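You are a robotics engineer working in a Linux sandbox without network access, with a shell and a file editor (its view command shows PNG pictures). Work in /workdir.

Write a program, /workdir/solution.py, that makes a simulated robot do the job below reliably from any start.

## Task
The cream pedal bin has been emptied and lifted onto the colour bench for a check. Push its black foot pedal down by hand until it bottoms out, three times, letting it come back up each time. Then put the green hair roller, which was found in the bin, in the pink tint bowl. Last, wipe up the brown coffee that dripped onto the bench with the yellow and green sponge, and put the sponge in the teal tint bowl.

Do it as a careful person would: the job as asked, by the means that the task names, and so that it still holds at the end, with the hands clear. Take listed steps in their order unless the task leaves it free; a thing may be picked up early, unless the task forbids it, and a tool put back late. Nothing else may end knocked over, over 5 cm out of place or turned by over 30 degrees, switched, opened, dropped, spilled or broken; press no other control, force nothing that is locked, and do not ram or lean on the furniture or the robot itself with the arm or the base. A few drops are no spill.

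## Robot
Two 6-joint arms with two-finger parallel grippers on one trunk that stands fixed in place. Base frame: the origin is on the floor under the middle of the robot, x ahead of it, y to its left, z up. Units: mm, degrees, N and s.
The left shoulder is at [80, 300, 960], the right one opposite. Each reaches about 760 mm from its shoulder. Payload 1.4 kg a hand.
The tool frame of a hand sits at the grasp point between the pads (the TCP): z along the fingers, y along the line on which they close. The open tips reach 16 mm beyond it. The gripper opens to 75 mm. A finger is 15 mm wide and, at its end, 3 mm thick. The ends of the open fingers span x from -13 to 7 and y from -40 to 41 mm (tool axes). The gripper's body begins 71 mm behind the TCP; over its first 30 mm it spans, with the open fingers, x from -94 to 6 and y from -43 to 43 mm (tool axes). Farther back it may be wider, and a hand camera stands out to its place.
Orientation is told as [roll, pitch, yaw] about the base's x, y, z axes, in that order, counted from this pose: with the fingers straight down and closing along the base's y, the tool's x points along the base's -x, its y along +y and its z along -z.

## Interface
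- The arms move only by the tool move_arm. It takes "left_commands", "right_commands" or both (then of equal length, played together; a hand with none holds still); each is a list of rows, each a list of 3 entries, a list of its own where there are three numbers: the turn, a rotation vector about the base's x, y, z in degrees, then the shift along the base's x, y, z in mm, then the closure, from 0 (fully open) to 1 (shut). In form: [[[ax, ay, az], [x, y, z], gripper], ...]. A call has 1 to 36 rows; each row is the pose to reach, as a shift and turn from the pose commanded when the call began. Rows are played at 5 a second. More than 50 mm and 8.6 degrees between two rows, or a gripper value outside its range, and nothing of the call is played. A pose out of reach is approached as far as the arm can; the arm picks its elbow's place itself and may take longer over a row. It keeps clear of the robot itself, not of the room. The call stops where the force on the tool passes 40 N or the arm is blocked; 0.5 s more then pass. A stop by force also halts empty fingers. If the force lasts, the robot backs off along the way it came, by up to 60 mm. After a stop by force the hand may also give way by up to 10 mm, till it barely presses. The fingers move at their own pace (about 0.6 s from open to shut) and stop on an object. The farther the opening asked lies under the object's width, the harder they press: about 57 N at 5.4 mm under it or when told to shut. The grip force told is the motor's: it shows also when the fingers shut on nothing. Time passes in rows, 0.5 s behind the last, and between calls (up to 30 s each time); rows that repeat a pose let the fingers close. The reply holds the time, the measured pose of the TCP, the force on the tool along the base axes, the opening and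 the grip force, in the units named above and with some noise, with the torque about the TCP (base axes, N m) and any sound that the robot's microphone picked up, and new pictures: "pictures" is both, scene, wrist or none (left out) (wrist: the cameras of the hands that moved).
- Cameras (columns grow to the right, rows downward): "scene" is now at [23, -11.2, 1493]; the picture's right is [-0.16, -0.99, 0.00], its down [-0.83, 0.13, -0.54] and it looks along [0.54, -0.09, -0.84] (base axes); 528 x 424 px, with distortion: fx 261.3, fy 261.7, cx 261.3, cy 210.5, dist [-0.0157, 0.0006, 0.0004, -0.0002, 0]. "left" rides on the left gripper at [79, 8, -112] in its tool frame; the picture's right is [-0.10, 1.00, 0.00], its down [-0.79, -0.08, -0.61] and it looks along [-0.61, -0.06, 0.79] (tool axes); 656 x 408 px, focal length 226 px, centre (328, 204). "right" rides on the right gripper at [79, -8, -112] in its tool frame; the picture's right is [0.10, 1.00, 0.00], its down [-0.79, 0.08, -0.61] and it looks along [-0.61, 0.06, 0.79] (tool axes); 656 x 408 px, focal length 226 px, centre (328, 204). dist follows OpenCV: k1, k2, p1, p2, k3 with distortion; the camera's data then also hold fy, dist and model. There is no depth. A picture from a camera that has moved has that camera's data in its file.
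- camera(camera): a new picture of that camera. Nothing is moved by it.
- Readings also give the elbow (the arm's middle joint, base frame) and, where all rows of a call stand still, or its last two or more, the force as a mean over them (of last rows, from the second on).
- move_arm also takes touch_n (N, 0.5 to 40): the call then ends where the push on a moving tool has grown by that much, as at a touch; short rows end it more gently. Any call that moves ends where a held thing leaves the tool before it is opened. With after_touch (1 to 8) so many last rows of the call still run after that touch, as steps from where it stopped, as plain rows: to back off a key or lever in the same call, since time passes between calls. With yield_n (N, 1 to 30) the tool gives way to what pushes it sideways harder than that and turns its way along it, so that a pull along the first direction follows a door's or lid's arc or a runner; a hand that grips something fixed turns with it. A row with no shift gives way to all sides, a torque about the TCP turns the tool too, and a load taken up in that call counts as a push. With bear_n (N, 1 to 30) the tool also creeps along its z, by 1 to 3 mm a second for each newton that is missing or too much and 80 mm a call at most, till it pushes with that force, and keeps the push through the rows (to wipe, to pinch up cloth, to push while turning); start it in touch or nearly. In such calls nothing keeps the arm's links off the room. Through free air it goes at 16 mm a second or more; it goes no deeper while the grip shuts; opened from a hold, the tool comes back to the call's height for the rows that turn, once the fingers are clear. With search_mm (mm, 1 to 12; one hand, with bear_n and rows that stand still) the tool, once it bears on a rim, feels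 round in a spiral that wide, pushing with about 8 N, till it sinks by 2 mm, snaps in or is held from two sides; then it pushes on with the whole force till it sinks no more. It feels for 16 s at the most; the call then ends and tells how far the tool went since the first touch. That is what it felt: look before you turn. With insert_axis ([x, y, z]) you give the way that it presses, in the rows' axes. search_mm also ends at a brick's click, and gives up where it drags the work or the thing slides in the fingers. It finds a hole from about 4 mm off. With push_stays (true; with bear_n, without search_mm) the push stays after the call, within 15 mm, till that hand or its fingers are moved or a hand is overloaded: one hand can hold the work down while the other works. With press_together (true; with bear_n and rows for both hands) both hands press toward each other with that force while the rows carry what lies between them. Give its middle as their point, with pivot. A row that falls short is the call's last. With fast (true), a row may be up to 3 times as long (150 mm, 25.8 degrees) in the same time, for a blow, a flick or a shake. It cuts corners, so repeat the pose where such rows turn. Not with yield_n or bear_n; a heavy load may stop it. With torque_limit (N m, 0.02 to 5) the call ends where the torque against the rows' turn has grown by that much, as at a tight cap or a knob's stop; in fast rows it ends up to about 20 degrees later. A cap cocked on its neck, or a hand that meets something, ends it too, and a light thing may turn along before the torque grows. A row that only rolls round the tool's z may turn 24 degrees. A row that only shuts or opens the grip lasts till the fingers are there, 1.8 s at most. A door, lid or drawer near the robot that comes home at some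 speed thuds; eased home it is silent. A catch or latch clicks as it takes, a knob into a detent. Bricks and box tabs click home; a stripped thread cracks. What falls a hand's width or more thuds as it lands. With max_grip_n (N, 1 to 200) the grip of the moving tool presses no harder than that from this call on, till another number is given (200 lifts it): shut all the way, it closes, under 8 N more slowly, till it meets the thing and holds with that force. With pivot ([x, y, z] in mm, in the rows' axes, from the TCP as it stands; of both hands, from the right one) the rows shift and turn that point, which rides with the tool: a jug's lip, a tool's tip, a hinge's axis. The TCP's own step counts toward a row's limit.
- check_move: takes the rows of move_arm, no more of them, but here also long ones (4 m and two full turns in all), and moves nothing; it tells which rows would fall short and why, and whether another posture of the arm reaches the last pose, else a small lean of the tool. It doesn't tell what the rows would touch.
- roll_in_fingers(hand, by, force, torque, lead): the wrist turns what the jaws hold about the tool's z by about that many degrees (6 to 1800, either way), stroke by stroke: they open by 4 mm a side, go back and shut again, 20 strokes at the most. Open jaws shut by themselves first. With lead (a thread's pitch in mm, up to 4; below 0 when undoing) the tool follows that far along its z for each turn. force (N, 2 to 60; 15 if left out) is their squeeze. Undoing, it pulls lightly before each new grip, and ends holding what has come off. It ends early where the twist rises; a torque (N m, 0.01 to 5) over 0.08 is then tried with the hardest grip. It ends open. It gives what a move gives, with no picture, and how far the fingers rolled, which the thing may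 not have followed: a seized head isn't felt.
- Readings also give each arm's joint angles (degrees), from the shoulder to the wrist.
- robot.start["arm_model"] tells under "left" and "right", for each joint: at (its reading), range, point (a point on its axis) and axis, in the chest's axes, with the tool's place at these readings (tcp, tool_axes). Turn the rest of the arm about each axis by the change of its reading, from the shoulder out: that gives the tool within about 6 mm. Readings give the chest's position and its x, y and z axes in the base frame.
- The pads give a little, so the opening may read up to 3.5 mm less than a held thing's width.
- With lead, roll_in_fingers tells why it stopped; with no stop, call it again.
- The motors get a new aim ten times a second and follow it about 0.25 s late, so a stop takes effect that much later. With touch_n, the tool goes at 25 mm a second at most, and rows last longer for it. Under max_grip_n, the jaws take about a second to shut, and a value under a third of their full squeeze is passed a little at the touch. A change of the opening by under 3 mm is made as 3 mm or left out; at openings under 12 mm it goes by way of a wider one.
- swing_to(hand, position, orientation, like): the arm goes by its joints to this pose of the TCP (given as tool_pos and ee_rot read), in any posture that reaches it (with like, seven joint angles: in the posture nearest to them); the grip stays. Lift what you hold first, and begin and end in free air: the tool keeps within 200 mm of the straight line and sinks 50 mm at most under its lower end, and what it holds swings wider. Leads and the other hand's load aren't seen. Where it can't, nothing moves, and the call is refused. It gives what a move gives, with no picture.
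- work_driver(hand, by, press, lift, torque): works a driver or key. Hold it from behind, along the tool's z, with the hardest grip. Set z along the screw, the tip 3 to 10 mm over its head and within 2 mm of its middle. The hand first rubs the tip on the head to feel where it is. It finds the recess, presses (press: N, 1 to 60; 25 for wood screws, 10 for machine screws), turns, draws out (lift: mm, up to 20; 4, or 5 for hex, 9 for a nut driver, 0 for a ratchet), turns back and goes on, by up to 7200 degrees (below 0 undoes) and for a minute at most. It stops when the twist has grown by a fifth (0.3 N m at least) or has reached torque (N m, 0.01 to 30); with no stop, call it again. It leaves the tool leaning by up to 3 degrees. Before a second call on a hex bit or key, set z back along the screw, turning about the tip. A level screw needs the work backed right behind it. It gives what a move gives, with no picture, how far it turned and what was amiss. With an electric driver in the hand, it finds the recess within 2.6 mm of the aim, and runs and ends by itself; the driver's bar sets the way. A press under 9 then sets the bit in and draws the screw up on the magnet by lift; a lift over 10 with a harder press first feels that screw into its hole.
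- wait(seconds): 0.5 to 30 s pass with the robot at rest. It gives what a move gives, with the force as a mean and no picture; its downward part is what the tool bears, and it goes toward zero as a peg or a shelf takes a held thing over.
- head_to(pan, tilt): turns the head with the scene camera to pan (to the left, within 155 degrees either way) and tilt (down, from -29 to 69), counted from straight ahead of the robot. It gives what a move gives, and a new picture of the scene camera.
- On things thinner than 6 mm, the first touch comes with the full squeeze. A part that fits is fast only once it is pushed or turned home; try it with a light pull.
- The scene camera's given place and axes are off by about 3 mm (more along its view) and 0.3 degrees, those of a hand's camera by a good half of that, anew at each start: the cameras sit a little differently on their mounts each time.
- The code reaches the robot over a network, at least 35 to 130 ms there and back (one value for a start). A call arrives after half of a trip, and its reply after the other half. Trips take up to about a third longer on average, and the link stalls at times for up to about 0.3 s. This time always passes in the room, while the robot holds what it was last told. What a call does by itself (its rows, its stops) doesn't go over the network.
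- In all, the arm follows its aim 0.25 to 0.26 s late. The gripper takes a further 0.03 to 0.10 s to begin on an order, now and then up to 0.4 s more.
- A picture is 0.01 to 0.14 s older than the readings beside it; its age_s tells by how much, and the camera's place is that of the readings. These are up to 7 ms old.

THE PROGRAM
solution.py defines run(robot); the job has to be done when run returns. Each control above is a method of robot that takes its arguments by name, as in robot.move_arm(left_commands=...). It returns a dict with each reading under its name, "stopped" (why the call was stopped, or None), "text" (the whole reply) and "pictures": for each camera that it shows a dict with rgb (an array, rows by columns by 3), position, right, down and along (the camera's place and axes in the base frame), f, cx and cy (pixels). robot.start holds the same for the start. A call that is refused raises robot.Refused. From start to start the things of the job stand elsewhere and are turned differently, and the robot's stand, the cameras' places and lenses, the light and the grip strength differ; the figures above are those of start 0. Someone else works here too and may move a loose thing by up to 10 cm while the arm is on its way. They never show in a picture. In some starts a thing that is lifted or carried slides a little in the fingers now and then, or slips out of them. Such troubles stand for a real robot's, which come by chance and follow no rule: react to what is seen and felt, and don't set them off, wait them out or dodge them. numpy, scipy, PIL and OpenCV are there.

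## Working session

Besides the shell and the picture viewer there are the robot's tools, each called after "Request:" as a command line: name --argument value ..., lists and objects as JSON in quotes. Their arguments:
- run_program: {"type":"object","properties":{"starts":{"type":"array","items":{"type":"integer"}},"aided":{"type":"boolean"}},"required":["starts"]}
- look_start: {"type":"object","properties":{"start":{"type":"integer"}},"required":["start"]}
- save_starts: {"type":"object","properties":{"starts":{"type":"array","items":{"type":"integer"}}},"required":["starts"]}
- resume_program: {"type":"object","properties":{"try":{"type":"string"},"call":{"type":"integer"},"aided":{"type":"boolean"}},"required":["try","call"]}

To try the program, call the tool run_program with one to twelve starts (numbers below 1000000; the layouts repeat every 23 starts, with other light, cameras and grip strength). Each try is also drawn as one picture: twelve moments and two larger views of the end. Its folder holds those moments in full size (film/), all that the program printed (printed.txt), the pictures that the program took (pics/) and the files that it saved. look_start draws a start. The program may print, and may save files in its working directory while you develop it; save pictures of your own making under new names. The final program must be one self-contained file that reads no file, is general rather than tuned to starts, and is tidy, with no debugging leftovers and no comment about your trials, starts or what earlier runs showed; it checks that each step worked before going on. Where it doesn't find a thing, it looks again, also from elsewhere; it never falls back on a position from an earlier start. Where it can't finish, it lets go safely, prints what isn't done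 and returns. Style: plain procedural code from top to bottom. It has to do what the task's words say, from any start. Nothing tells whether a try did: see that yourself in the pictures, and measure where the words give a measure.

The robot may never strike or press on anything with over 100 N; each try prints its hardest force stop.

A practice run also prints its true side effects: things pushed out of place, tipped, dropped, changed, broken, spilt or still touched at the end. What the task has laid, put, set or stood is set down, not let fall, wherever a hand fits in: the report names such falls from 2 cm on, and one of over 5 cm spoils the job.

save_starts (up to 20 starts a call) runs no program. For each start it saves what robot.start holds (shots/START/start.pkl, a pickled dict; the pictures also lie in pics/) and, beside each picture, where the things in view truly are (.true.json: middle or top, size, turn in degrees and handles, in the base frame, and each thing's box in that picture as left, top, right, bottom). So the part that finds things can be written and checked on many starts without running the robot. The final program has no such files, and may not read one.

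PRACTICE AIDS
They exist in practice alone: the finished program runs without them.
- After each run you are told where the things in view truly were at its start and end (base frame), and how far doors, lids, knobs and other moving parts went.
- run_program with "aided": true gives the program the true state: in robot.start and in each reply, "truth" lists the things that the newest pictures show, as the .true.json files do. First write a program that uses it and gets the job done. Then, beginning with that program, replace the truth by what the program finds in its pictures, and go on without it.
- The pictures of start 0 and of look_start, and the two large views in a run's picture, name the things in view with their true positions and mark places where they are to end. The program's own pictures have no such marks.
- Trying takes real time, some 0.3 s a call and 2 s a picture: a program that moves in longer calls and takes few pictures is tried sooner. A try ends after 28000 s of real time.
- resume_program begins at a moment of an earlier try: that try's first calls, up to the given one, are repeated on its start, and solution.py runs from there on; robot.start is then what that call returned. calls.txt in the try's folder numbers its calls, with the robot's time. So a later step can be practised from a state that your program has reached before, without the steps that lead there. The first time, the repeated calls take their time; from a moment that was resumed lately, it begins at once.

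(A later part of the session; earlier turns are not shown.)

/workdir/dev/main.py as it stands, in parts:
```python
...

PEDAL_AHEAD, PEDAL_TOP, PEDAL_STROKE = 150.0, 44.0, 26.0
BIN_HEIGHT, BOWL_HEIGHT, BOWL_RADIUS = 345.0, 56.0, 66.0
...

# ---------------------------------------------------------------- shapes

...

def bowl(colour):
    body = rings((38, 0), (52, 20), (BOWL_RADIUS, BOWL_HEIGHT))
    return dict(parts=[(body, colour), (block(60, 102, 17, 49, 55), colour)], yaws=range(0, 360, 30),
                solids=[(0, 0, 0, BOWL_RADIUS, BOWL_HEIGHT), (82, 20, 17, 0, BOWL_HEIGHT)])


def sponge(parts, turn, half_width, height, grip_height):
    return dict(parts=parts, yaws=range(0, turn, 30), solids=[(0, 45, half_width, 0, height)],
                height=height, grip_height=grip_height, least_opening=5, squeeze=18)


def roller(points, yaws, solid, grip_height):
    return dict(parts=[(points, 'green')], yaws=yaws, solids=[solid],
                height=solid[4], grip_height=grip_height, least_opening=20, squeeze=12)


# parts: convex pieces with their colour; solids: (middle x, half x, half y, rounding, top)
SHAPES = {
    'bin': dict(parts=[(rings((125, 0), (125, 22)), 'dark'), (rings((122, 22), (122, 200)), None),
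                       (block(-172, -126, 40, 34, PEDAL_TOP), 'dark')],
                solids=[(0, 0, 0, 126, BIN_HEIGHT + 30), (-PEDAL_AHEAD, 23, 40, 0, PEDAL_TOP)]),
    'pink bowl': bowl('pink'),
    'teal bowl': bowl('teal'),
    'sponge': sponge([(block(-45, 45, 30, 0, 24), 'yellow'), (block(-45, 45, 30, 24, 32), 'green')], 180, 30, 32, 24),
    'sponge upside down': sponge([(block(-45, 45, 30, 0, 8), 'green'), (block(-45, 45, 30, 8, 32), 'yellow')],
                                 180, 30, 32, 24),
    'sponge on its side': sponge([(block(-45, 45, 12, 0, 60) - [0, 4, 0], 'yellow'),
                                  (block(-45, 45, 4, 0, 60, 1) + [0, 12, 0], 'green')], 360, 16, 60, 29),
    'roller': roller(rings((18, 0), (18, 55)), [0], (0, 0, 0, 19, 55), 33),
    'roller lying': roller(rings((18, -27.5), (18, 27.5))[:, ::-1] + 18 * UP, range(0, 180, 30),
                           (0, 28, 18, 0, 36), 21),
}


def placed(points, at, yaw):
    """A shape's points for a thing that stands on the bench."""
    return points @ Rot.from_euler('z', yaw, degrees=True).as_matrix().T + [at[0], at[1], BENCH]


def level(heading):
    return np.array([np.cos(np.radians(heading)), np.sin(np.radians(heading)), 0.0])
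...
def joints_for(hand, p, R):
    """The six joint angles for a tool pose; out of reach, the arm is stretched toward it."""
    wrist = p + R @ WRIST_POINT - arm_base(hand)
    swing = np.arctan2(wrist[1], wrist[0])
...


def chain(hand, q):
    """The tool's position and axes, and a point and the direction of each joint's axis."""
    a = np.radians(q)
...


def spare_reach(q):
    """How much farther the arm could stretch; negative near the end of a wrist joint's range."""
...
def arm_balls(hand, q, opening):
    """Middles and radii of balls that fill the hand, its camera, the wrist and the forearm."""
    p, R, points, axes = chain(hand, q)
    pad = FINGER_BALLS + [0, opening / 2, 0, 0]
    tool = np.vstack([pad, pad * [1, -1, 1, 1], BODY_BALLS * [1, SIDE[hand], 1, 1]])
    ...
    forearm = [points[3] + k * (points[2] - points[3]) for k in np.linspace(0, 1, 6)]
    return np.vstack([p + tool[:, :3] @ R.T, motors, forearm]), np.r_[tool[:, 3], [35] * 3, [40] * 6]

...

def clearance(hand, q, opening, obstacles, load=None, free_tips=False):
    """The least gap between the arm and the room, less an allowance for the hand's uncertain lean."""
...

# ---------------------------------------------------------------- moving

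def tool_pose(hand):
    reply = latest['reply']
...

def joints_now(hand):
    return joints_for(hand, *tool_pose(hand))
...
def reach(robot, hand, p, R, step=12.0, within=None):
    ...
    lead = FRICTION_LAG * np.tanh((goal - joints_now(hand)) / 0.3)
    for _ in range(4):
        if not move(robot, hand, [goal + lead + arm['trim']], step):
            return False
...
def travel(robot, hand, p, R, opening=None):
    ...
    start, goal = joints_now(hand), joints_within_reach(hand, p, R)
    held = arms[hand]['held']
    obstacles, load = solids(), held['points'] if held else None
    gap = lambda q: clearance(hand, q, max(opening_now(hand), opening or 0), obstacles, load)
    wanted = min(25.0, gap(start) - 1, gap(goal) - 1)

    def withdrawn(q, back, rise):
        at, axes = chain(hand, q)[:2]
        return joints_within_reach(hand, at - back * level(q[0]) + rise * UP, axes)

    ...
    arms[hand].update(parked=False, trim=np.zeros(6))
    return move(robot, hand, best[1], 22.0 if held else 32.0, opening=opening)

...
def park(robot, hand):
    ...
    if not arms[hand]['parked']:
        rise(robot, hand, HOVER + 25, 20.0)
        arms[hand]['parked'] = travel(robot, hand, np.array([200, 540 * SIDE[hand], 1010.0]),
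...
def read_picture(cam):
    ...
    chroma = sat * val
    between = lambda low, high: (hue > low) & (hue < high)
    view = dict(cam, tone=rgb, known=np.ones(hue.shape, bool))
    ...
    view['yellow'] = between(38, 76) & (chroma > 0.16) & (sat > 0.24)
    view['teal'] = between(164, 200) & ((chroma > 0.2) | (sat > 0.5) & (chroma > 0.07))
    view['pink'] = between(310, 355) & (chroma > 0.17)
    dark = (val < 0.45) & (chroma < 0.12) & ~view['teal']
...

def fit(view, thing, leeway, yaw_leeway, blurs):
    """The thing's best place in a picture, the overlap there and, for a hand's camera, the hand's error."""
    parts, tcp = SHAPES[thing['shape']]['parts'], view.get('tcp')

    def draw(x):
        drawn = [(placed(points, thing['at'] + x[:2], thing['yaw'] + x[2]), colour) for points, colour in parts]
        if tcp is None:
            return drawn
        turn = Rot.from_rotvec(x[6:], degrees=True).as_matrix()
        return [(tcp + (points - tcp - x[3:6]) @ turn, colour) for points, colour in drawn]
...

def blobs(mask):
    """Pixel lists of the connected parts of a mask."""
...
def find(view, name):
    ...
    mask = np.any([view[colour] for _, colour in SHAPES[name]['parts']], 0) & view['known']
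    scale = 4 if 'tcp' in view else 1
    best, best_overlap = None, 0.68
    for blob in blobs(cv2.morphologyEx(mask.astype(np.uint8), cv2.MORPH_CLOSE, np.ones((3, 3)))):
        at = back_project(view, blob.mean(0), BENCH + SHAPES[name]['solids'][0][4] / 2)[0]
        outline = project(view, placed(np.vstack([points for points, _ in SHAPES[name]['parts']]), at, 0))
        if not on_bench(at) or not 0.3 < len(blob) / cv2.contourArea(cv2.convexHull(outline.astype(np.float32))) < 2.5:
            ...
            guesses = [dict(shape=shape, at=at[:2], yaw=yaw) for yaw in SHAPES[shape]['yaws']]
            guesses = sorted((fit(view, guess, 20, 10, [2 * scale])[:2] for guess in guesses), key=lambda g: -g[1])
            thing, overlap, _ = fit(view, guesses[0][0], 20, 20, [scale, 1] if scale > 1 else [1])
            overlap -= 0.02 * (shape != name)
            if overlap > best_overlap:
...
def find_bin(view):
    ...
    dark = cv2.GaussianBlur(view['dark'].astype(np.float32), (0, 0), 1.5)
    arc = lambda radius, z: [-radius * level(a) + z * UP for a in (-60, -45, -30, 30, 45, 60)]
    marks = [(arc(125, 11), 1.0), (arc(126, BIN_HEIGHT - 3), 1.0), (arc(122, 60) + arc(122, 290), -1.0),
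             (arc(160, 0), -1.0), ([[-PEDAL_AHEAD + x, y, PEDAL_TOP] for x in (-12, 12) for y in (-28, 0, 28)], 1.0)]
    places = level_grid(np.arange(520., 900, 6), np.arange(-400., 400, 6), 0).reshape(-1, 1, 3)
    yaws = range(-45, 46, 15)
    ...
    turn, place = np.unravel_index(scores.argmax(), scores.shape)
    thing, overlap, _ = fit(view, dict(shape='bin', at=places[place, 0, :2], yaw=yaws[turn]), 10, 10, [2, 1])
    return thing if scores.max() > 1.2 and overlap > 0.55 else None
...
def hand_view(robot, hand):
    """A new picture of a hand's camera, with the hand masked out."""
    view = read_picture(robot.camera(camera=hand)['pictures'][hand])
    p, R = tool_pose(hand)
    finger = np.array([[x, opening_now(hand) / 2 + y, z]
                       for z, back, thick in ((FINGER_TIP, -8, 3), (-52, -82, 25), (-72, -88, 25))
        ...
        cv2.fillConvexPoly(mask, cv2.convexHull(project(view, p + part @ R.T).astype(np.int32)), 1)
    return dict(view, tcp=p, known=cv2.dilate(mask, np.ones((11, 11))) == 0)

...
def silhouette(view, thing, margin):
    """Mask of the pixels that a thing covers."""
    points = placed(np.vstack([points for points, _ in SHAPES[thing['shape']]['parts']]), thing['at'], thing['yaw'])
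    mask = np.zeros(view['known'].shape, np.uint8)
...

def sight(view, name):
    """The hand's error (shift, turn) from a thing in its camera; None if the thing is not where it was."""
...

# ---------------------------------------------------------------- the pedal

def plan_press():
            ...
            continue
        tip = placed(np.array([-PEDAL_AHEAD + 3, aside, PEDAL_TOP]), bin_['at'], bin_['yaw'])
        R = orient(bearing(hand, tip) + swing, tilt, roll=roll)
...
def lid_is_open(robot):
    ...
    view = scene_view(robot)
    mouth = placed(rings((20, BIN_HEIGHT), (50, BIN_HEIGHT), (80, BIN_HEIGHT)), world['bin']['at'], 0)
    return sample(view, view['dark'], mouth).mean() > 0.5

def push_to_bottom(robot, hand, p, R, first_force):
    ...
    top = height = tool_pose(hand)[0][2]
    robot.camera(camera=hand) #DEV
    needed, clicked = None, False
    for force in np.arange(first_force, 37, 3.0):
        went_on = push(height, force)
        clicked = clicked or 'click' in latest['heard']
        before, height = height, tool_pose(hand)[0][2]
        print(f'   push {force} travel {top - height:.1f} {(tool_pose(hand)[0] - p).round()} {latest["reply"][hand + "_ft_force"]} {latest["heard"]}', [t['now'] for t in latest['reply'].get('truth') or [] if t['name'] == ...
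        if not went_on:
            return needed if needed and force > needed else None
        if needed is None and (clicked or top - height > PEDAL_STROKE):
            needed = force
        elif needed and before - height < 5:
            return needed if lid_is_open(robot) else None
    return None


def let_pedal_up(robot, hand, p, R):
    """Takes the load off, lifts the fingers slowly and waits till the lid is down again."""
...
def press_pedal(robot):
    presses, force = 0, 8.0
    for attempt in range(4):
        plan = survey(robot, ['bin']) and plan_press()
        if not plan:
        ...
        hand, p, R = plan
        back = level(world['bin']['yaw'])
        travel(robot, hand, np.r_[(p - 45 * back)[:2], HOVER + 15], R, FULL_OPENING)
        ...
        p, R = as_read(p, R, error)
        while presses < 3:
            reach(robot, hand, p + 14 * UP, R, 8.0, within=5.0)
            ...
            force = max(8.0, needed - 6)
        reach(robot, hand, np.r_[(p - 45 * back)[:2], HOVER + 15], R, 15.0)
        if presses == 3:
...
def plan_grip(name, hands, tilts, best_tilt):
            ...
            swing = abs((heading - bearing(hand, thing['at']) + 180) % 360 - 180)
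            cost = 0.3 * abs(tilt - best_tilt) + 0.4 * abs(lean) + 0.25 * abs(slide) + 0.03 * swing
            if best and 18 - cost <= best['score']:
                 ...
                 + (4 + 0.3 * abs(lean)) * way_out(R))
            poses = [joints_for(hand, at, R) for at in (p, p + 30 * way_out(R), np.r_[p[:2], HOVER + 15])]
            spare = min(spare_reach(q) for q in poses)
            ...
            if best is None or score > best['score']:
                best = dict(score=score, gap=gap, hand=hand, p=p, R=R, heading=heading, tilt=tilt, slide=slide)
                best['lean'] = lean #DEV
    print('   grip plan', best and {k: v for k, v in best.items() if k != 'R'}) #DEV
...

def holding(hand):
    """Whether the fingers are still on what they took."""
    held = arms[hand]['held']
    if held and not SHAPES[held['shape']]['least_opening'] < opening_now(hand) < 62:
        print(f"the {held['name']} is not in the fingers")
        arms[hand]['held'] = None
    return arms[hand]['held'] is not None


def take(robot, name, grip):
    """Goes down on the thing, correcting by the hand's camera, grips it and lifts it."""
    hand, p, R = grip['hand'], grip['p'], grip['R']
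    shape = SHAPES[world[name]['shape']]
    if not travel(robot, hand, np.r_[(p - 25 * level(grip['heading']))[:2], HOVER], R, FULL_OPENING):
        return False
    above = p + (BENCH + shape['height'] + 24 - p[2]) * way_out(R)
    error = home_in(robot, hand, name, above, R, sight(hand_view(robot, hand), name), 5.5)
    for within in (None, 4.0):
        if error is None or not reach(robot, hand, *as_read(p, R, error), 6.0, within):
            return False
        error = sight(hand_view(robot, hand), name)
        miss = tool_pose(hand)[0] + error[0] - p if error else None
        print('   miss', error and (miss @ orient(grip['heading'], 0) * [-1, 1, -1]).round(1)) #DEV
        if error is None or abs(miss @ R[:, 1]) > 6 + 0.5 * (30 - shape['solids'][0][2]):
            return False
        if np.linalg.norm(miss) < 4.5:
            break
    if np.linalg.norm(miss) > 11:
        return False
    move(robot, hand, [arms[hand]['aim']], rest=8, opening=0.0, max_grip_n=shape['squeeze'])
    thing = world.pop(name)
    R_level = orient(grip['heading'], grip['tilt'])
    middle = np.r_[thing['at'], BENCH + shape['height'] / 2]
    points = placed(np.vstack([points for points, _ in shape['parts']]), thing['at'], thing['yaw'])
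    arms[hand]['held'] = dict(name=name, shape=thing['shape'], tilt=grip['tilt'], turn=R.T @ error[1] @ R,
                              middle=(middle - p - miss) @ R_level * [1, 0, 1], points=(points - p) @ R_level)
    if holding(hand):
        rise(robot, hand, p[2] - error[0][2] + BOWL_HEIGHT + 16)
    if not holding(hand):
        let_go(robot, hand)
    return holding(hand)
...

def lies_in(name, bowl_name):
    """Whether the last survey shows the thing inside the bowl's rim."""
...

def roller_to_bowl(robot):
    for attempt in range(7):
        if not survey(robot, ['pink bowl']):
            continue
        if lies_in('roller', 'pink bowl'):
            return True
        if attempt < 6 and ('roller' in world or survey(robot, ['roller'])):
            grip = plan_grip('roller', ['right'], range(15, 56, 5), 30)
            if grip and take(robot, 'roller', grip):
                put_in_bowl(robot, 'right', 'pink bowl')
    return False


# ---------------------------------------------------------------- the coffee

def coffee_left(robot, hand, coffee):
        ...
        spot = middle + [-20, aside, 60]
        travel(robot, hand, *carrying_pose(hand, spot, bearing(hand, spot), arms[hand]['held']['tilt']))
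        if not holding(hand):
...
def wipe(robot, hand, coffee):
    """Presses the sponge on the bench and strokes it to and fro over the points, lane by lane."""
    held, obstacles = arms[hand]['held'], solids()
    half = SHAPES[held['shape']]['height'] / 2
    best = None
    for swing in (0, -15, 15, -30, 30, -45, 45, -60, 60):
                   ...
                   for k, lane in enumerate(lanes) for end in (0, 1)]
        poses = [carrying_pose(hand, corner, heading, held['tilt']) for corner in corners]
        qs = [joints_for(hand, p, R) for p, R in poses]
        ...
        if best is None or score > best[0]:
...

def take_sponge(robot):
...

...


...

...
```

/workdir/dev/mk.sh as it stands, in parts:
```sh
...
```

View /workdir/dev/z.png

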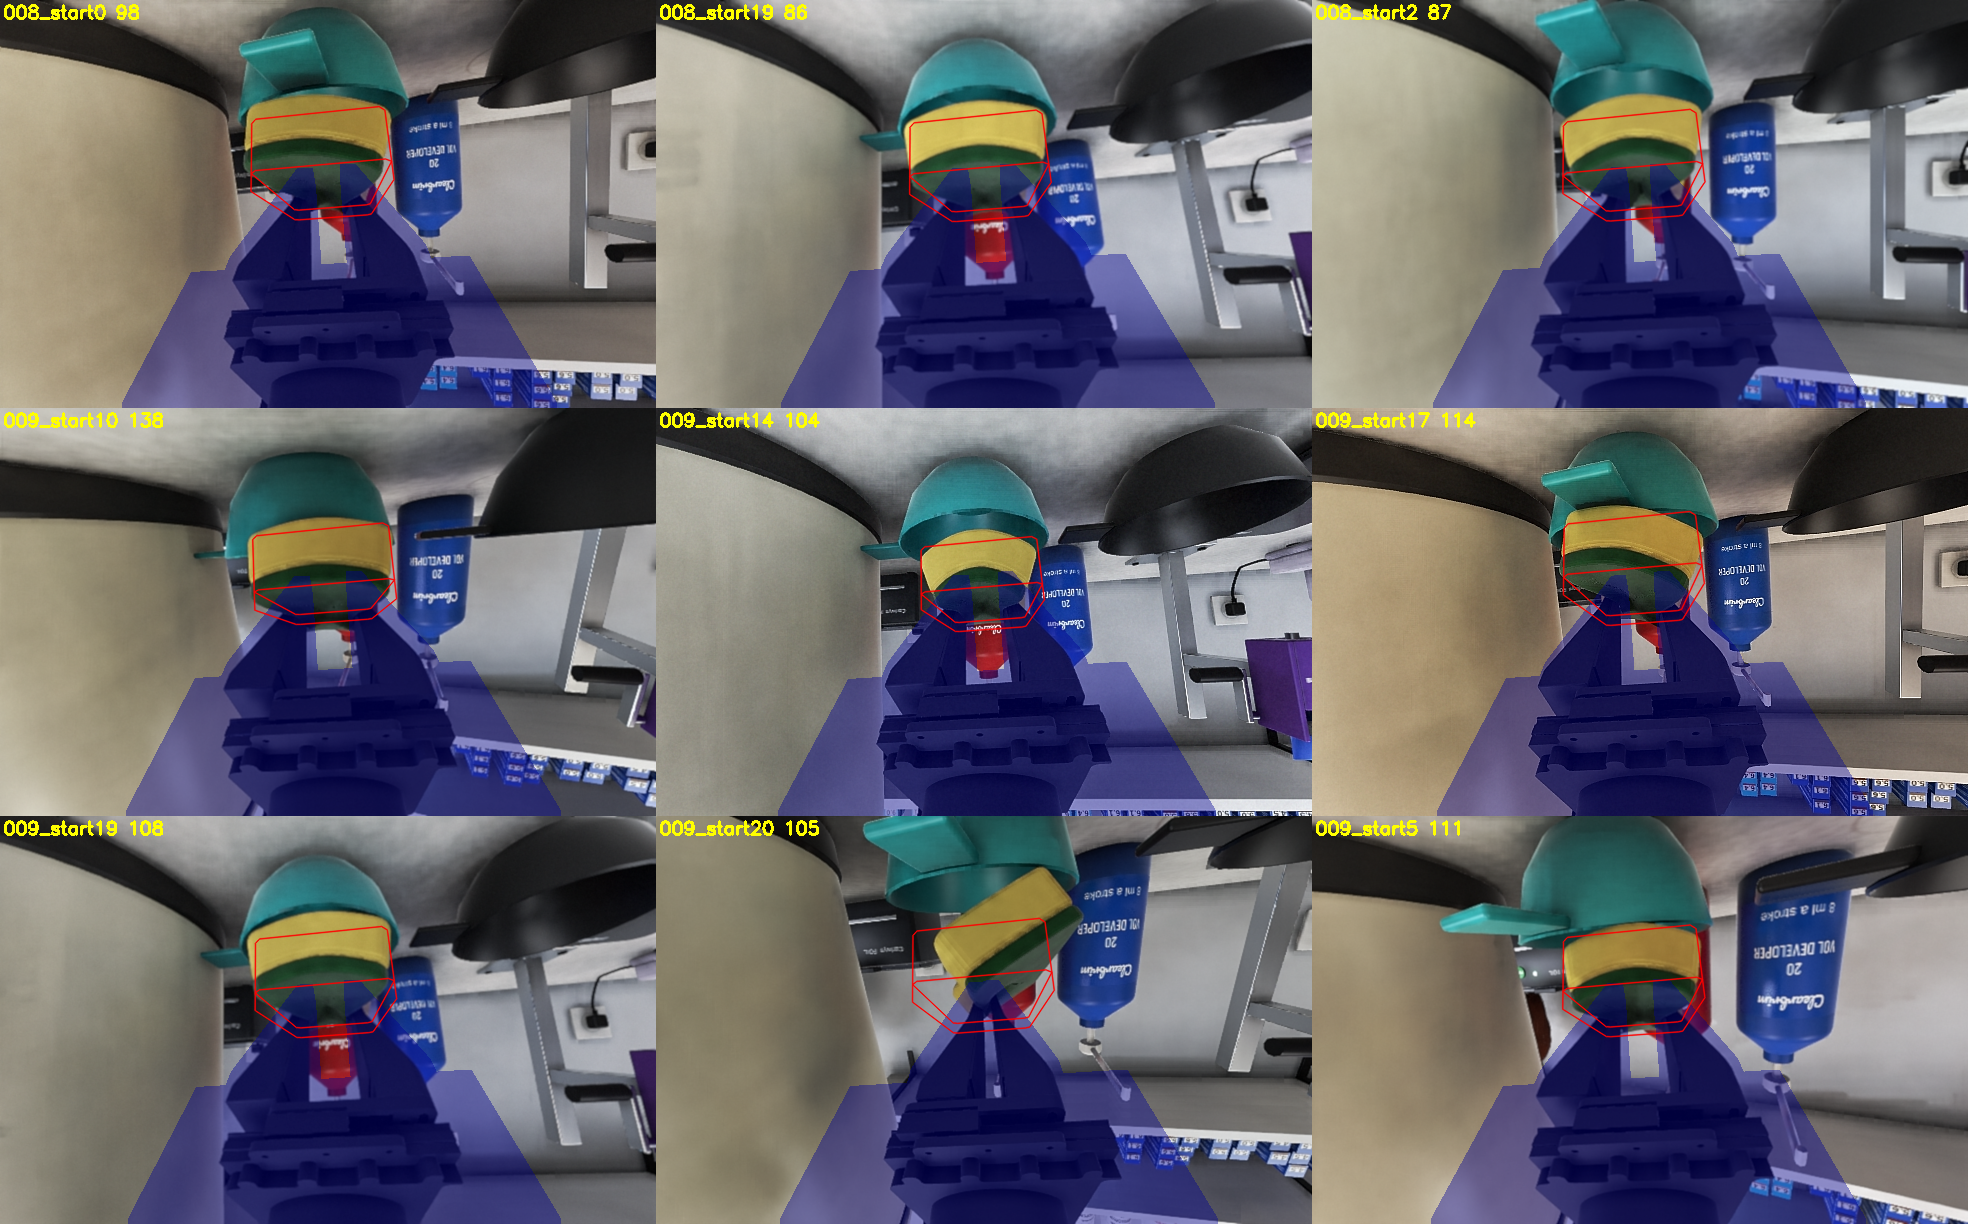

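```bash
cd /workdir && python - <<'EOF'
s=open('dev/main.py').read()
def rep(a,b,n=1):
    global s
    assert s.count(a)>=1,a
    assert n==0 or s.count(a)==n,(s.count(a),a)
    s=s.replace(a,b)
def cut(a,b,new):
    global s
    i=s.index(a); j=s.index(b,i)
    s=s[:i]+new+s[j:]

cut("PEDAL_AHEAD, PEDAL_TOP","# ---------------------------------------------------------------- shapes",
'''PEDAL_TOP, PEDAL_STROKE, BIN_HEIGHT = 44.0, 26.0, 345.0
BIN_MIDDLE = np.array([150.0, 0.0, 0.0])            # from the pedal, which is the bin's origin
BOWL_HEIGHT, BOWL_RADIUS = 56.0, 66.0
BOWL_INSIDE = (38, 48, 55, 63), (4, 14, 32, BOWL_HEIGHT)    # radii and heights
HOVER = BENCH + 105.0               # the empty fingers pass over all low things at this height
WIPE_FORCE = 5.5
CARRIER = {'roller': 'right', 'sponge': 'left'}     # the hand on the side of the thing's bowl

world = {}      # the things as last seen, by name
arms = {}       # for each hand: the commanded joints, the closure, the readings' error and what it holds
latest = {}     # the last reply, the last survey picture and the coffee's points


''')
cut("def bowl(colour):","def placed(",
'''def bowl(colour):
    body = rings((40, 0), (51, 14), (58, 32), (BOWL_RADIUS, BOWL_HEIGHT))
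    return dict(parts=[(body, colour), (block(60, 101, 15, 52, 55, 1), colour)], yaws=range(0, 360, 30),
                solids=[(0, 0, 0, BOWL_RADIUS, BOWL_HEIGHT), (82, 20, 15, 0, BOWL_HEIGHT)])


def sponge(parts, turn, width, height, grip_height):
    return dict(parts=parts, yaws=range(0, turn, 30), solids=[(0, 45, width / 2, 0, height)],
                width=width, height=height, grip_height=grip_height, pinch=0.58 * width, squeeze=18)


def roller(points, yaws, solid, grip_height):
    return dict(parts=[(points, 'green')], yaws=yaws, solids=[solid],
                width=40, height=solid[4], grip_height=grip_height, pinch=24, squeeze=12)


# parts: convex pieces with their colour; solids: (middle x, half x, half y, rounding, top);
# pinch and squeeze: the opening that is asked for to hold the thing, and the most force for it
SHAPES = {
    'bin': dict(parts=[(rings((123, 0), (123, 28)) + BIN_MIDDLE, 'dark'),
                       (rings((122, 28), (122, 200)) + BIN_MIDDLE, None),
                       (block(-20, 26, 45, 32, PEDAL_TOP, 6), 'dark')],
                solids=[(BIN_MIDDLE[0], 0, 0, 126, BIN_HEIGHT + 30), (2, 23, 45, 0, PEDAL_TOP)]),
    'pink bowl': bowl('pink'),
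    'teal bowl': bowl('teal'),
    'sponge': sponge([(block(-45, 45, 30, 0, 24), 'yellow'), (block(-45, 45, 30, 24, 32), 'green')], 180, 60, 32, 23),
    'sponge upside down': sponge([(block(-45, 45, 30, 0, 8), 'green'), (block(-45, 45, 30, 8, 32), 'yellow')],
                                 180, 60, 32, 23),
    'sponge on its side': sponge([(block(-45, 45, 12, 0, 60) - [0, 4, 0], 'yellow'),
                                  (block(-45, 45, 4, 0, 60, 1) + [0, 12, 0], 'green')], 360, 32, 60, 33),
    'roller': roller(rings((18, 0), (18, 55)), [0], (0, 0, 0, 19, 55), 33),
    'roller lying': roller(rings((18, -27.5), (18, 27.5))[:, ::-1] + 18 * UP, range(0, 180, 30),
                           (0, 28, 18, 0, 36), 22),
}


def all_points(parts):
    return np.vstack([points for points, _ in parts])


''')
rep('''    """The six joint angles for a tool pose; out of reach, the arm is stretched toward it."""
''','''    """The six joint readings at which the tool truly has this pose; out of reach, the arm is stretched toward it."""
    p, R = p - arms[hand]['shift'], arms[hand]['turn'].T @ R
''')
rep('''    """The tool's position and axes, and a point and the direction of each joint's axis."""''',
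    '''    """The tool's position and axes as they are read, and a point and the direction of each joint's axis."""''')
rep('''def spare_reach(q):''','''def true_pose(hand, p, R):
    """A tool pose as it is read, corrected by what the hand's camera has shown."""
    return p + arms[hand]['shift'], arms[hand]['turn'] @ R


def pose_at(hand, q):
    return true_pose(hand, *chain(hand, q)[:2])


def spare_reach(q):''')
rep('''    p, R, points, axes = chain(hand, q)
    pad = FINGER''','''    (p, R), (points, axes) = pose_at(hand, q), chain(hand, q)[2:]
    pad = FINGER''')
rep('''    return np.vstack([p + tool[:, :3] @ R.T, motors, forearm]), np.r_[tool[:, 3], [35] * 3, [40] * 6]''',
'''    return (np.vstack([p + tool[:, :3] @ R.T, np.array(motors + forearm) + arms[hand]['shift']]),
            np.r_[tool[:, 3], [35] * 3, [40] * 6])''')
cut("def clearance(","# ---------------------------------------------------------------- moving",
'''def held_parts(held, slid=(0.0, 0.0, 0.0)):
    """The held thing's parts in the tool frame, if it has slid so far along x and z and swung so far."""
    middle, axes = held['middle'] + [slid[0], 0, slid[1]], orient(0, held['tilt'] + slid[2])
    return [(middle + points @ axes, colour) for points, colour in held['parts']]


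def held_points(hand, p, R):
    """The held thing's corners when the tool has this pose."""
    return p + all_points(held_parts(arms[hand]['held'])) @ R.T


def clearance(hand, q, opening, obstacles, free_tips=False):
    """The least gap between the arm with its load and the room, less an allowance for the hand's uncertain lean."""
    p, R = pose_at(hand, q)
    middles, radii = arm_balls(hand, q, opening)
    lever = np.linalg.norm(middles - p, axis=1)
    gaps = np.where(free_tips & (lever < 40), 500.0, distances(middles, obstacles))
    gaps = np.minimum(gaps, np.where(lever < 70, 500.0, middles[:, 2] - BENCH))
    gap = (gaps - radii - 0.06 * np.minimum(lever, 150)).min()
    return min(gap, distances(held_points(hand, p, R), obstacles).min()) if arms[hand]['held'] else gap


''')
cut("def tool_pose(hand):","def joints_now(",
'''def read_pose(hand):
    reply = latest['reply']
    return (np.array(reply[hand + '_tool_pos'], float),
            Rot.from_euler('xyz', reply[hand + '_ee_rot'], degrees=True).as_matrix() @ DOWN)


def tool_pose(hand):
    return true_pose(hand, *read_pose(hand))


''')
rep('''    held = arms[hand]['held']
    obstacles, load = solids(), held['points'] if held else None
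    gap = lambda q: clearance(hand, q, max(opening_now(hand), opening or 0), obstacles, load)
''','''    obstacles = solids()
    gap = lambda q: clearance(hand, q, max(opening_now(hand), opening or 0), obstacles)
''')
rep("        at, axes = chain(hand, q)[:2]\n","        at, axes = pose_at(hand, q)\n")
rep("22.0 if held else 32.0","22.0 if arms[hand]['held'] else 32.0")
rep("rise(robot, hand, HOVER + 25, 20.0)","rise(robot, hand, HOVER + 10, 20.0)")
rep("    between = lambda low, high: (hue > low) & (hue < high)","    hues = lambda low, high: (hue > low) & (hue < high)")
for k in ('76, 164','38, 76','164, 200','310, 355','8, 46'): rep(f"between({k})",f"hues({k})")
cut("def fit(view","def blobs(",
'''def fit(view, thing, leeway, yaw_leeway, blurs):
    """The thing's best place in a picture, and the overlap there."""
    draw = lambda x: [(placed(points, thing['at'] + x[:2], thing['yaw'] + x[2]), colour)
                      for points, colour in SHAPES[thing['shape']]['parts']]
    x, overlap = match(view, draw, np.array([leeway, leeway, yaw_leeway], float), blurs)
    return dict(thing, at=thing['at'] + x[:2], yaw=thing['yaw'] + x[2]), overlap


''')
rep("    scale = 4 if 'tcp' in view else 1\n","")
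rep("placed(np.vstack([points for points, _ in SHAPES[name]['parts']]), at, 0)","placed(all_points(SHAPES[name]['parts']), at, 0)")
cut("            guesses = sorted((fit(","            overlap -= 0.02",
'''            guess = max((fit(view, guess, 20, 10, [2]) for guess in guesses), key=lambda found: found[1])[0]
            thing, overlap = fit(view, guess, 20, 20, [1])
''')
rep("arc = lambda radius, z: [-radius * level(a) + z * UP for","arc = lambda radius, z: [BIN_MIDDLE - radius * level(a) + z * UP for")
rep("[[-PEDAL_AHEAD + x, y, PEDAL_TOP]","[[x, y, PEDAL_TOP]")
rep("np.arange(520., 900, 6), np.arange(-400., 400, 6)","np.arange(370., 750, 6), np.arange(-400., 400, 6)")
rep("    thing, overlap, _ = fit(view, dict(shape='bin'","    thing, overlap = fit(view, dict(shape='bin'")
rep('''    """A new picture of a hand's camera, with the hand masked out."""
    view = read_picture(robot.camera(camera=hand)['pictures'][hand])
    p, R = tool_pose(hand)
''','''    """A new picture of a hand's camera, with the camera's place corrected and the hand masked out."""
    cam, turn = robot.camera(camera=hand)['pictures'][hand], arms[hand]['turn']
    p, R = tool_pose(hand)
    view = read_picture(dict(cam, position=p + turn @ (cam['position'] - read_pose(hand)[0]),
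                             **{axis: turn @ cam[axis] for axis in ('right', 'down', 'along')}))
''')
rep("    return dict(view, tcp=p, known=","    return dict(view, known=")
rep("placed(np.vstack([points for points, _ in SHAPES[thing['shape']]['parts']]), thing['at'], thing['yaw'])","placed(all_points(SHAPES[thing['shape']]['parts']), thing['at'], thing['yaw'])")
cut("def sight(view","# ---------------------------------------------------------------- the pedal",
'''def sight(robot, hand, name, first=True):
    """Learns the error of the hand's readings from a thing in its camera. False if the thing is not where it was."""
    view, thing, arm, p = hand_view(robot, hand), world[name], arms[hand], tool_pose(hand)[0]
    turned = lambda x: Rot.from_rotvec(x[3:6], degrees=True).as_matrix()
    draw = lambda x: [(p + (placed(points, thing['at'], thing['yaw'] + x[6]) - p - x[:3]) @ turned(x), colour)
                      for points, colour in SHAPES[thing['shape']]['parts']]
    spread = [8, 8, 7, 3, 3, 3] if first else [3, 3, 2, 0.7, 0.7, 1]
    x, overlap = match(view, draw, np.array(spread + [0.1 if name == 'sponge' else 3]), [12, 5, 1.5])
    shift, turn = arm['shift'] + x[:3], turned(x) @ arm['turn']
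    print(f'   sight {name} overlap {overlap:.2f} shift {shift.round(1)} turn {Rot.from_matrix(turn).as_rotvec(degrees=True).round(1)} dyaw {x[6]:.1f}') #DEV
    if (overlap < (0.65 if name == 'bin' else 0.78) or np.linalg.norm(shift) > 36
            or np.degrees(Rot.from_matrix(turn).magnitude()) > 11):
        print(f'the {name} is not where it was')
        return False
    arm.update(shift=shift, turn=turn)
    return True


def home_in(robot, hand, name, p, R, within):
    """Moves and looks in turn till the hand is truly at a pose near the thing."""
    for _ in range(3):
        if not (reach(robot, hand, p, R, 10.0, within - 1) and sight(robot, hand, name, first=False)):
            return False
        if miss_size(tool_pose(hand)[0] - p, R) < within:
            break
    return True


''')
rep("np.array([-PEDAL_AHEAD + 3, aside, PEDAL_TOP])","np.array([4, aside, PEDAL_TOP])")
rep('''    mouth = placed(rings((20, BIN_HEIGHT), (50, BIN_HEIGHT), (80, BIN_HEIGHT)), world['bin']['at'], 0)
    return sample(view, view['dark'], mouth).mean() > 0.5''',
'''    mouth = rings((20, BIN_HEIGHT), (50, BIN_HEIGHT), (80, BIN_HEIGHT)) + BIN_MIDDLE
    return sample(view, view['dark'], placed(mouth, world['bin']['at'], world['bin']['yaw'])).mean() > 0.5''')
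cut("    robot.camera(camera=hand) #DEV","def let_pedal_up",
'''    needed, clicked = None, False
    for force in np.arange(first_force, 40, 3.0):
        went_on = push(height, force)
        clicked = clicked or 'click' in latest['heard']
        before, height = height, tool_pose(hand)[0][2]
        print(f'   push {force} travel {top - height:.1f} {(tool_pose(hand)[0] - p).round()} {latest["reply"][hand + "_ft_force"]} {latest["heard"]}', [t['now'] for t in latest['reply'].get('truth') or [] if t['name'] == 'pedal']) #DEV
        if not went_on:
            return (needed or force) if clicked else None
        if needed and (before - height < 5 or force > needed + 5):
            break
        if needed is None and (clicked or top - height > PEDAL_STROKE + 8):
            needed = force
    return needed if clicked or lid_is_open(robot) else None


''')
cut("        back = level(world['bin']['yaw'])","        while presses < 3:",
'''        aloof = np.r_[(p - 45 * level(world['bin']['yaw']))[:2], HOVER]
        if not (travel(robot, hand, aloof, R, FULL_OPENING) and sight(robot, hand, 'bin')):
            continue
        move(robot, hand, [arms[hand]['aim']], rest=3, opening=0.0, max_grip_n=20)
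        if not home_in(robot, hand, 'bin', p + 25 * UP, R, 7.0):
            continue
''')
rep("reach(robot, hand, np.r_[(p - 45 * back)[:2], HOVER + 15], R, 15.0)","reach(robot, hand, aloof, R, 15.0)")
rep("    for attempt in range(4):\n        plan = survey","    for _ in range(4):\n        plan = survey")
rep("0.4 * abs(lean) + 0.25 * abs(slide)","0.4 * abs(lean) + 0.35 * abs(slide)")
rep("np.r_[p[:2], HOVER + 15])]","np.r_[p[:2], HOVER])]")
rep("best = dict(score=score, gap=gap, hand=hand, p=p, R=R, heading=heading, tilt=tilt, slide=slide)\n                best['lean'] = lean #DEV",
    "best = dict(score=score, gap=gap, hand=hand, p=p, R=R, heading=heading, tilt=tilt)\n                best['dev'] = lean, slide #DEV")
cut("def holding(hand):","def lies_in(",
'''def holding(hand):
    """Whether the fingers still press on what they took."""
    held = arms[hand]['held']
    if held and latest['reply'][hand + '_grasp_force'] < 3.0:
        print(f"the {held['name']} is not in the fingers")
        arms[hand]['held'] = None
    return arms[hand]['held'] is not None


def sits_well(robot, hand):
    """Looks at how the held thing sits in the fingers and notes a slide. False if it hangs askew."""
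    view, held = hand_view(robot, hand), arms[hand]['held']
    p, R = tool_pose(hand)
    draw = lambda slid: [(p + points @ R.T, colour) for points, colour in held_parts(held, slid)]
    slid, overlap = match(view, draw, np.array([2.0, 2.0, 2.0]), [10, 3])
    print(f"   sits {overlap:.2f} slid {slid.round(1)} middle {held['middle'].round(1)} tilt {held['tilt']:.0f} grip {opening_now(hand)} {latest['reply'][hand + '_grasp_force']}") #DEV
    if overlap < 0.6:
        print(f"the {held['name']} hangs askew")
        return False
    held.update(middle=held['middle'] + [slid[0], 0, slid[1]], tilt=held['tilt'] + slid[2])
    return True


def carrying_pose(hand, middle, heading, extra_tilt=0.0):
    """The tool pose that brings the middle of the held thing to a point, level or with its far end raised."""
    R = orient(heading, arms[hand]['held']['tilt'] + extra_tilt)
    return middle - R @ arms[hand]['held']['middle'], R


def let_go(robot, hand, opening=FULL_OPENING):
    """Opens the fingers where they are and lifts them away."""
    arms[hand]['held'] = None
    move(robot, hand, [arms[hand]['aim']], rest=4, opening=opening)
    rise(robot, hand, tool_pose(hand)[0][2] + 30, 6.0)
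    rise(robot, hand, HOVER + 10)


def take(robot, name, grip):
    """Goes down on the thing, correcting by the hand's camera, grips it and lifts it."""
    hand, p, R, thing = grip['hand'], grip['p'], grip['R'], world[name]
    shape = SHAPES[thing['shape']]
    above = p + (BENCH + shape['height'] + 24 - p[2]) * way_out(R)
    if not (travel(robot, hand, np.r_[(p - 25 * level(grip['heading']))[:2], HOVER], R, FULL_OPENING)
            and sight(robot, hand, name) and home_in(robot, hand, name, above, R, 5.5)):
        return False
    for within in (None, 3.5, 3.5):
        if not (reach(robot, hand, p, R, 6.0, within) and sight(robot, hand, name, first=False)):
            return False
        miss = tool_pose(hand)[0] - p
        print('   miss', (miss @ orient(grip['heading'], 0) * [-1, 1, -1]).round(1)) #DEV
        if abs(miss @ R[:, 1]) > 6 + (60 - shape['width']) / 4:
            return False
        if np.linalg.norm(miss) < 5 and miss[2] < 3:
            break
    if np.linalg.norm(miss) > 11 or miss[2] > 6:
        return False
    middle = np.r_[thing['at'], BENCH + shape['height'] / 2]
    turn = Rot.from_euler('z', -grip['heading'], degrees=True).as_matrix()
    parts = [((placed(points, thing['at'], thing['yaw']) - middle) @ turn.T, colour)
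             for points, colour in shape['parts']]
    move(robot, hand, [arms[hand]['aim']], rest=8, opening=shape['pinch'], max_grip_n=shape['squeeze'])
    arms[hand]['held'] = dict(name=name, shape=shape, parts=parts, tilt=grip['tilt'],
                              middle=(middle - p - miss) @ R * [1, 0, 1])
    del world[name]
    if holding(hand):
        rise(robot, hand, p[2] + BOWL_HEIGHT + 18)
    if not holding(hand):
        let_go(robot, hand)
    elif not sits_well(robot, hand):
        set_on_bench(robot, hand)
    return holding(hand)


def set_on_bench(robot, hand):
    """Sets the held thing down on a bare spot from which it is easy to take again."""
    held, view, obstacles = arms[hand]['held'], latest['survey'], solids()
    taker, half = CARRIER[held['name']], held['shape']['height'] / 2
    best = None
    for spot in level_grid(np.arange(380., 620, 15), np.arange(-400., 460, 20), BENCH).reshape(-1, 3):
        bare = sample(view, view['bare'], placed(rings((30, 0), (60, 0), (80, 0)), spot, 0)).mean()
        for swing in (0, -30, 30, -60, 60) if bare > 0.75 else ():
            heading = bearing(taker, spot) + swing
            p, R = carrying_pose(hand, spot + half * UP, heading)
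            poses = joints_for(hand, p, R), joints_for(hand, p + 75 * UP, R), joints_for(taker, p, orient(heading, 40))
            if min(spare_reach(q) for q in poses) < 20:
                continue
            score = (min(clearance(hand, poses[0], FULL_OPENING, obstacles), 35) + 150 * bare
                     - 0.1 * abs(swing) - 0.04 * np.linalg.norm(p - tool_pose(hand)[0]))
            if best is None or score > best[0]:
                best = score, p, R
    if best:
        _, p, R = best
        rise(robot, hand, p[2] + BOWL_HEIGHT + 18)
        travel(robot, hand, p + (BOWL_HEIGHT + 18) * UP, R)
    if holding(hand):
        p, R = tool_pose(hand)
        p[2] = max(p[2] + BENCH - held_points(hand, p, R)[:, 2].min(), BENCH + 20)
        if reach(robot, hand, p + 14 * UP, R, 10.0, 6.0):
            reach(robot, hand, p - 2 * UP, R, 4.0)
    let_go(robot, hand)


def fetch(robot, name, tilts, best_tilt):
    """Takes the thing with the hand that is to carry it; one that lies awkwardly is only moved to a better spot."""
    grip = plan_grip(name, [CARRIER[name]], tilts, best_tilt)
    if grip is None or grip['gap'] < 5:
        other = plan_grip(name, SIDE, range(10, 46, 5), 30)
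        if other and (grip is None or other['gap'] > grip['gap'] + 3):
            if take(robot, name, other):
                set_on_bench(robot, other['hand'])
            return False
    return grip is not None and take(robot, name, grip)


def bowl_pose(hand, name, heading, short, above_rim=None):
    """The least tilted tool pose in reach at which the held thing rests in the bowl, or is that far above its rim."""
    middle = np.r_[world[name]['at'], BENCH]
    for extra_tilt in range(0, 41, 2):
        p, R = carrying_pose(hand, middle - short * level(heading), heading, extra_tilt)
        points = held_points(hand, p, R) - middle
        floor = np.interp(np.hypot(*points.T[:2]), *BOWL_INSIDE) if above_rim is None else BOWL_HEIGHT + above_rim
        camera = p + R @ BODY_BALLS[-1, :3] - middle
        p = p + max((floor - points[:, 2]).max(), BODY_BALLS[-1, 3] + 10 - camera[2]) * UP
        if spare_reach(joints_for(hand, p, R)) > 8:
            return p, R, extra_tilt
    return None


def plan_bowl(hand, name):
    """The heading, and how far short of the bowl's middle, that suit best to set the held thing in."""
    obstacles, rim = solids(but=[name]), placed(rings((BOWL_RADIUS, BOWL_HEIGHT)), world[name]['at'], 0)
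    best = None
    for swing, short in product((0, -10, 10, -20, 20, -35, 35), (0, 4, 8, 14, 22)):
        heading = bearing(hand, world[name]['at']) + swing
        poses = [bowl_pose(hand, name, heading, short, above_rim) for above_rim in (None, 24)]
        if None in poses:
            continue
        p, R, extra_tilt = poses[0]
        gap = min(min(clearance(hand, joints_for(hand, *pose[:2]), FULL_OPENING, obstacles) for pose in poses),
                  np.linalg.norm(rim - p - R @ BODY_BALLS[-1, :3], axis=1).min() - 26)
        score = min(gap, 15) - 0.3 * extra_tilt - 0.06 * abs(swing) - 0.7 * short
        if best is None or score > best[0]:
            best = score, heading, short
            dev = swing, short, extra_tilt, poses[1][2], round(gap), p.round() #DEV
    print('   bowl plan', best and dev) #DEV
    return best and best[1:]


def find_again(robot, hand, name):
    """Carries the held thing out of the way and looks for a bowl that has been moved."""
    x, y = world[name]['at']
    spot = np.array([max(x - 150, 480), y + 180 * SIDE[hand], BENCH + 110])
    travel(robot, hand, *carrying_pose(hand, spot, bearing(hand, spot)))
    world[name] = find(scene_view(robot), name) or world[name]


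def put_in_bowl(robot, hand, name):
    """Carries the held thing over the bowl, centres it by the hand's camera, lowers it and lets go."""
    for _ in range(3):
        plan = holding(hand) and sits_well(robot, hand) and plan_bowl(hand, name)
        if not plan:
            break
        p, R, _ = bowl_pose(hand, name, *plan, above_rim=24)
        if not (travel(robot, hand, p - 50 * level(plan[0]) + 6 * UP, R) and holding(hand)):
            continue
        if not sight(robot, hand, name):
            find_again(robot, hand, name)
            continue
        plan = plan_bowl(hand, name)
        if not plan:
            break
        over, low = bowl_pose(hand, name, *plan, above_rim=24)[:2], bowl_pose(hand, name, *plan)[:2]
        if not (home_in(robot, hand, name, *over, 9.0) and holding(hand)):
            continue
        if reach(robot, hand, low[0] + 20 * UP, low[1], 7.0, 6.0) and reach(robot, hand, *low, 4.0) and holding(hand):
            let_go(robot, hand, min(arms[hand]['held']['shape']['width'] + 20, 70))
    if holding(hand):
        set_on_bench(robot, hand)


''')
cut("def roller_to_bowl(robot):","# ---------------------------------------------------------------- the coffee",
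'''def roller_to_bowl(robot):
    for _ in range(7):
        if survey(robot, ['pink bowl']) and lies_in('roller', 'pink bowl'):
            return True
        if ('roller' in world or survey(robot, ['roller'])) and 'pink bowl' in world:
            if fetch(robot, 'roller', range(15, 56, 5), 30):
                put_in_bowl(robot, CARRIER['roller'], 'pink bowl')
    return survey(robot, ['pink bowl']) and lies_in('roller', 'pink bowl')


''')
rep("carrying_pose(hand, spot, bearing(hand, spot), arms[hand]['held']['tilt'])","carrying_pose(hand, spot, bearing(hand, spot))")
rep('''    held, obstacles = arms[hand]['held'], solids()
    half = SHAPES[held['shape']]['height'] / 2
''','''    obstacles, half = solids(), arms[hand]['held']['shape']['height'] / 2
''')
rep("carrying_pose(hand, corner, heading, held['tilt'])","carrying_pose(hand, corner, heading)")
rep("opening_now(hand), obstacles, held['points'])","opening_now(hand), obstacles)")
rep("poses[0][1] @ held['turn'].T","poses[0][1]")
cut("def take_sponge(robot):","# ---------------------------------------------------------------- the job",
'''def wipe_and_put_away(robot):
    """Whether the bench is clean, and whether the sponge lies in the teal bowl."""
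    survey(robot, ['coffee', 'teal bowl', 'sponge'])
    hand, coffee = CARRIER['sponge'], latest['coffee']
    left, rounds, put_away = coffee, 0, False
    for _ in range(7):
        if ('sponge' in world or survey(robot, ['sponge'])) and fetch(robot, 'sponge', (30, 35, 40, 45), 40):
            while left is not None and len(left) and rounds < 6 and holding(hand):
                rounds += 1
                wipe(robot, hand, left)
                if holding(hand) and rounds > 1:
                    left = coffee_left(robot, hand, coffee)
            if holding(hand) and 'teal bowl' in world:
                put_in_bowl(robot, hand, 'teal bowl')
            elif holding(hand):
                set_on_bench(robot, hand)
        put_away = survey(robot, ['teal bowl']) and lies_in('sponge', 'teal bowl')
        if put_away:
            break
    return left is not None and not len(left), put_away


''')
rep('''        arms[hand] = dict(aim=joints_now(hand), trim=np.zeros(6), closure=0.0, held=None, parked=False)
''','''        arms[hand] = dict(shift=np.zeros(3), turn=np.eye(3), trim=np.zeros(6), closure=0.0, held=None, parked=False)
        arms[hand]['aim'] = joints_now(hand)
''')
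open('dev/main.py','w').write(s)
EOF
python -m pyflakes dev/main.py 2>&1 | head; cat dev/tscene.py
```

```text
python3.13: No module named pyflakes
import sys,pickle,time,numpy as np,os
import main as M
from lay import load
class R:
    def __init__(s,d): s.d=d
    def camera(s,camera): return s.d
for s in [s for s in range(31) if os.path.exists(f'../shots/{s}/start.pkl')]:
    d=pickle.load(open(f'../shots/{s}/start.pkl','rb')); W=load(s); M.latest['reply']=d
    t=time.time(); v=M.scene_view(R(d)); o=[]
    b=M.find_bin(v); o.append('bin '+(str(np.round(np.r_[b['at']-150*M.level(b['yaw'])[:2]-W['pedal'][:2],b['yaw']])) if b else '-'))
    for n,k in(('sponge','sponge'),('roller','roller'),('teal bowl','teal'),('pink bowl','pink')):
        f=M.find(v,n)
        if f and n=='sponge': v=dict(v,green=v['green']&~M.silhouette(v,f,3))
        y={'sponge':lambda:(f['yaw']-W['syaw']+90)%180-90,'roller':lambda:0}.get(k,lambda:(f['yaw']-W[k+'_yaw']+180)%360-180)
        o.append((f['shape'][:9]+' '+str(np.round(np.r_[f['at']-W[k][:2],y()]))) if f and k in W else '-')
    c=M.find_coffee(v); o.append(str((c.mean(0)-W['pedal'])[:2].round())+str(np.ptp(c,axis=0)[:2]) if c is not None else '-')
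    print(s,*o,round(time.time()-t,1))
```

```bash
cd /workdir && export OMP_NUM_THREADS=1; python - <<'EOF'
s=open('dev/tscene.py').read()
s=s.replace("b['at']-150*M.level(b['yaw'])[:2]-W","b['at']-W").replace("M.latest['reply']=d","M.latest['reply']=d; M.arms.update({h:dict(shift=np.zeros(3),turn=np.eye(3),held=None) for h in M.SIDE})")
open('dev/tscene.py','w').write(s)
s=open('dev/wrap.py').read()
s=s.replace("{h: dict(a) for h, a in arms.items()}","_pk.loads(_pk.dumps(arms))")
open('dev/wrap.py','w').write(s)
EOF
cd dev && python tscene.py | sed 's/\. / /g; s/\.\]/]/g; s/  */ /g'; cd ..; sh dev/mk.sh
```

```text
0 bin [-4 -1 0] sponge [ 1 -1 2] roller [-0 0 0] teal bowl [-1 0 2] - [-48 261][63 27] 1.8
1 bin [-4 2 0] sponge [-2 1 -1] roller [-3 -1 0] teal bowl [ 2 5 -3] pink bowl [-1 1 0] [-34 268][69 36] 2.1
2 bin [-7 6 0] sponge [-5 6 -0] roller [-2 5 0] teal bowl [-4 8 1] - [-19 278][75 45] 1.0
3 bin [5 1 0] sponge [10 1 0] roller [8 0 0] teal bowl [12 4 -2] - [-21 308][87 69] 1.7
5 bin [ 7 -1 -1] sponge [11 -1 -0] roller [10 -1 0] teal bowl [16 0 0] - [ -0 285][84 72] 1.8
6 bin [-10 2 -1] sponge [-4 -2 -0] roller [-7 1 0] teal bowl [-5 -2 -3] - [-25 280][75 66] 1.8
7 bin [-3 -1 -0] sponge [-1 -2 -1] roller [-2 -1 0] teal bowl [ 4 -1 -3] - [-45 281][81 69] 1.6
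9 bin [-11 2 -0] sponge [-5 2 -1] roller [-9 1 0] teal bowl [-4 2 -1] - [-53 266][60 30] 1.7
10 bin [-7 -1 1] sponge [-2 2 0] roller [-3 3 0] teal bowl [ 0 4 -4] - [-13 288][81 66] 1.7
11 bin [-2 1 0] sponge [ 1 0 -0] roller [1 0 0] teal bowl [ 3 2 -3] - [-33 283][66 33] 1.9
12 bin [-1 5 0] sponge [ 2 4 -1] roller [1 4 0] teal bowl [ 5 8 -3] pink bowl [1 5 1] - 2.0
13 bin [-3 4 0] sponge [0 4 1] roller [1 5 0] teal bowl [ 3 6 -2] - [-17 272][75 39] 1.7
14 bin [1 0 0] sponge [ 6 0 -1] roller [5 1 0] teal bowl [ 8 3 -3] pink bowl [ 4 3 -48] - 2.0
15 bin [ 1 4 -0] sponge [ 3 5 -0] roller [3 3 0] teal bowl [7 6 1] - [ -1 288][81 66] 1.7
16 bin [ 0 -2 -0] sponge [ 5 -4 0] roller [ 4 -4 0] teal bowl [ 6 -2 -1] pink bowl [ 5 -4 127] - 1.7
17 bin [-8 1 0] sponge [-2 1 1] roller [-5 2 0] teal bowl [-2 -1 -0] pink bowl [-6 3 -9] [-24 306][72 69] 1.9
18 bin [-7 -1 -1] sponge [-3 -3 -0] roller [-4 -3 0] teal bowl [-3 -4 -2] - - 1.7
19 bin [-5 4 -0] sponge [-1 1 0] roller [-2 3 0] teal bowl [-2 5 -3] pink bowl [-1 3 1] [-22 274][57 60] 2.0
20 bin [ 2 -0 -1] sponge [ 5 -2 0] roller [ 4 -1 0] teal bowl [8 1 1] pink bowl [ 3 -1 -0] - 2.0
21 bin [-1 3 0] sponge [ 1 3 -0] roller [2 1 0] teal bowl [ 5 5 -3] - [-15 286][81 72] 1.8
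22 bin [-4 6 -0] sponge [-0 5 -1] roller [-2 5 0] teal bowl [ 2 6 -3] pink bowl [ -2 6 110] [-29 255][78 48] 1.7
23 bin [0 4 0] sponge [5 4 1] roller [5 4 0] teal bowl [7 7 1] - [-42 271][69 30] 1.7
24 bin - sponge [ 7 3 -2] roller [ 4 -1 0] teal bowl [12 6 -3] pink bowl [ 8 -2 1] [-28 269][60 27] 1.7
25 bin [9 2 0] sponge [11 3 0] roller [12 2 0] teal bowl [15 5 1] - [ -3 277][81 48] 1.6
26 bin [-2 1 0] sponge [2 0 0] roller [0 1 0] teal bowl [ 3 -0 -3] - [-29 305][84 69] 1.6
28 bin [-1 5 -1] sponge [ 3 3 -0] roller [3 4 0] teal bowl [0 4 2] - [-11 287][84 72] 1.7
29 bin [ 1 4 -1] sponge [ 5 1 -0] roller [2 1 0] teal bowl [ 7 2 -2] - [-16 284][78 69] 1.6
30 bin [0 2 0] sponge [ 3 1 -0] roller [3 1 0] teal bowl [ 8 6 -3] - [-44 286][78 66] 1.4
```

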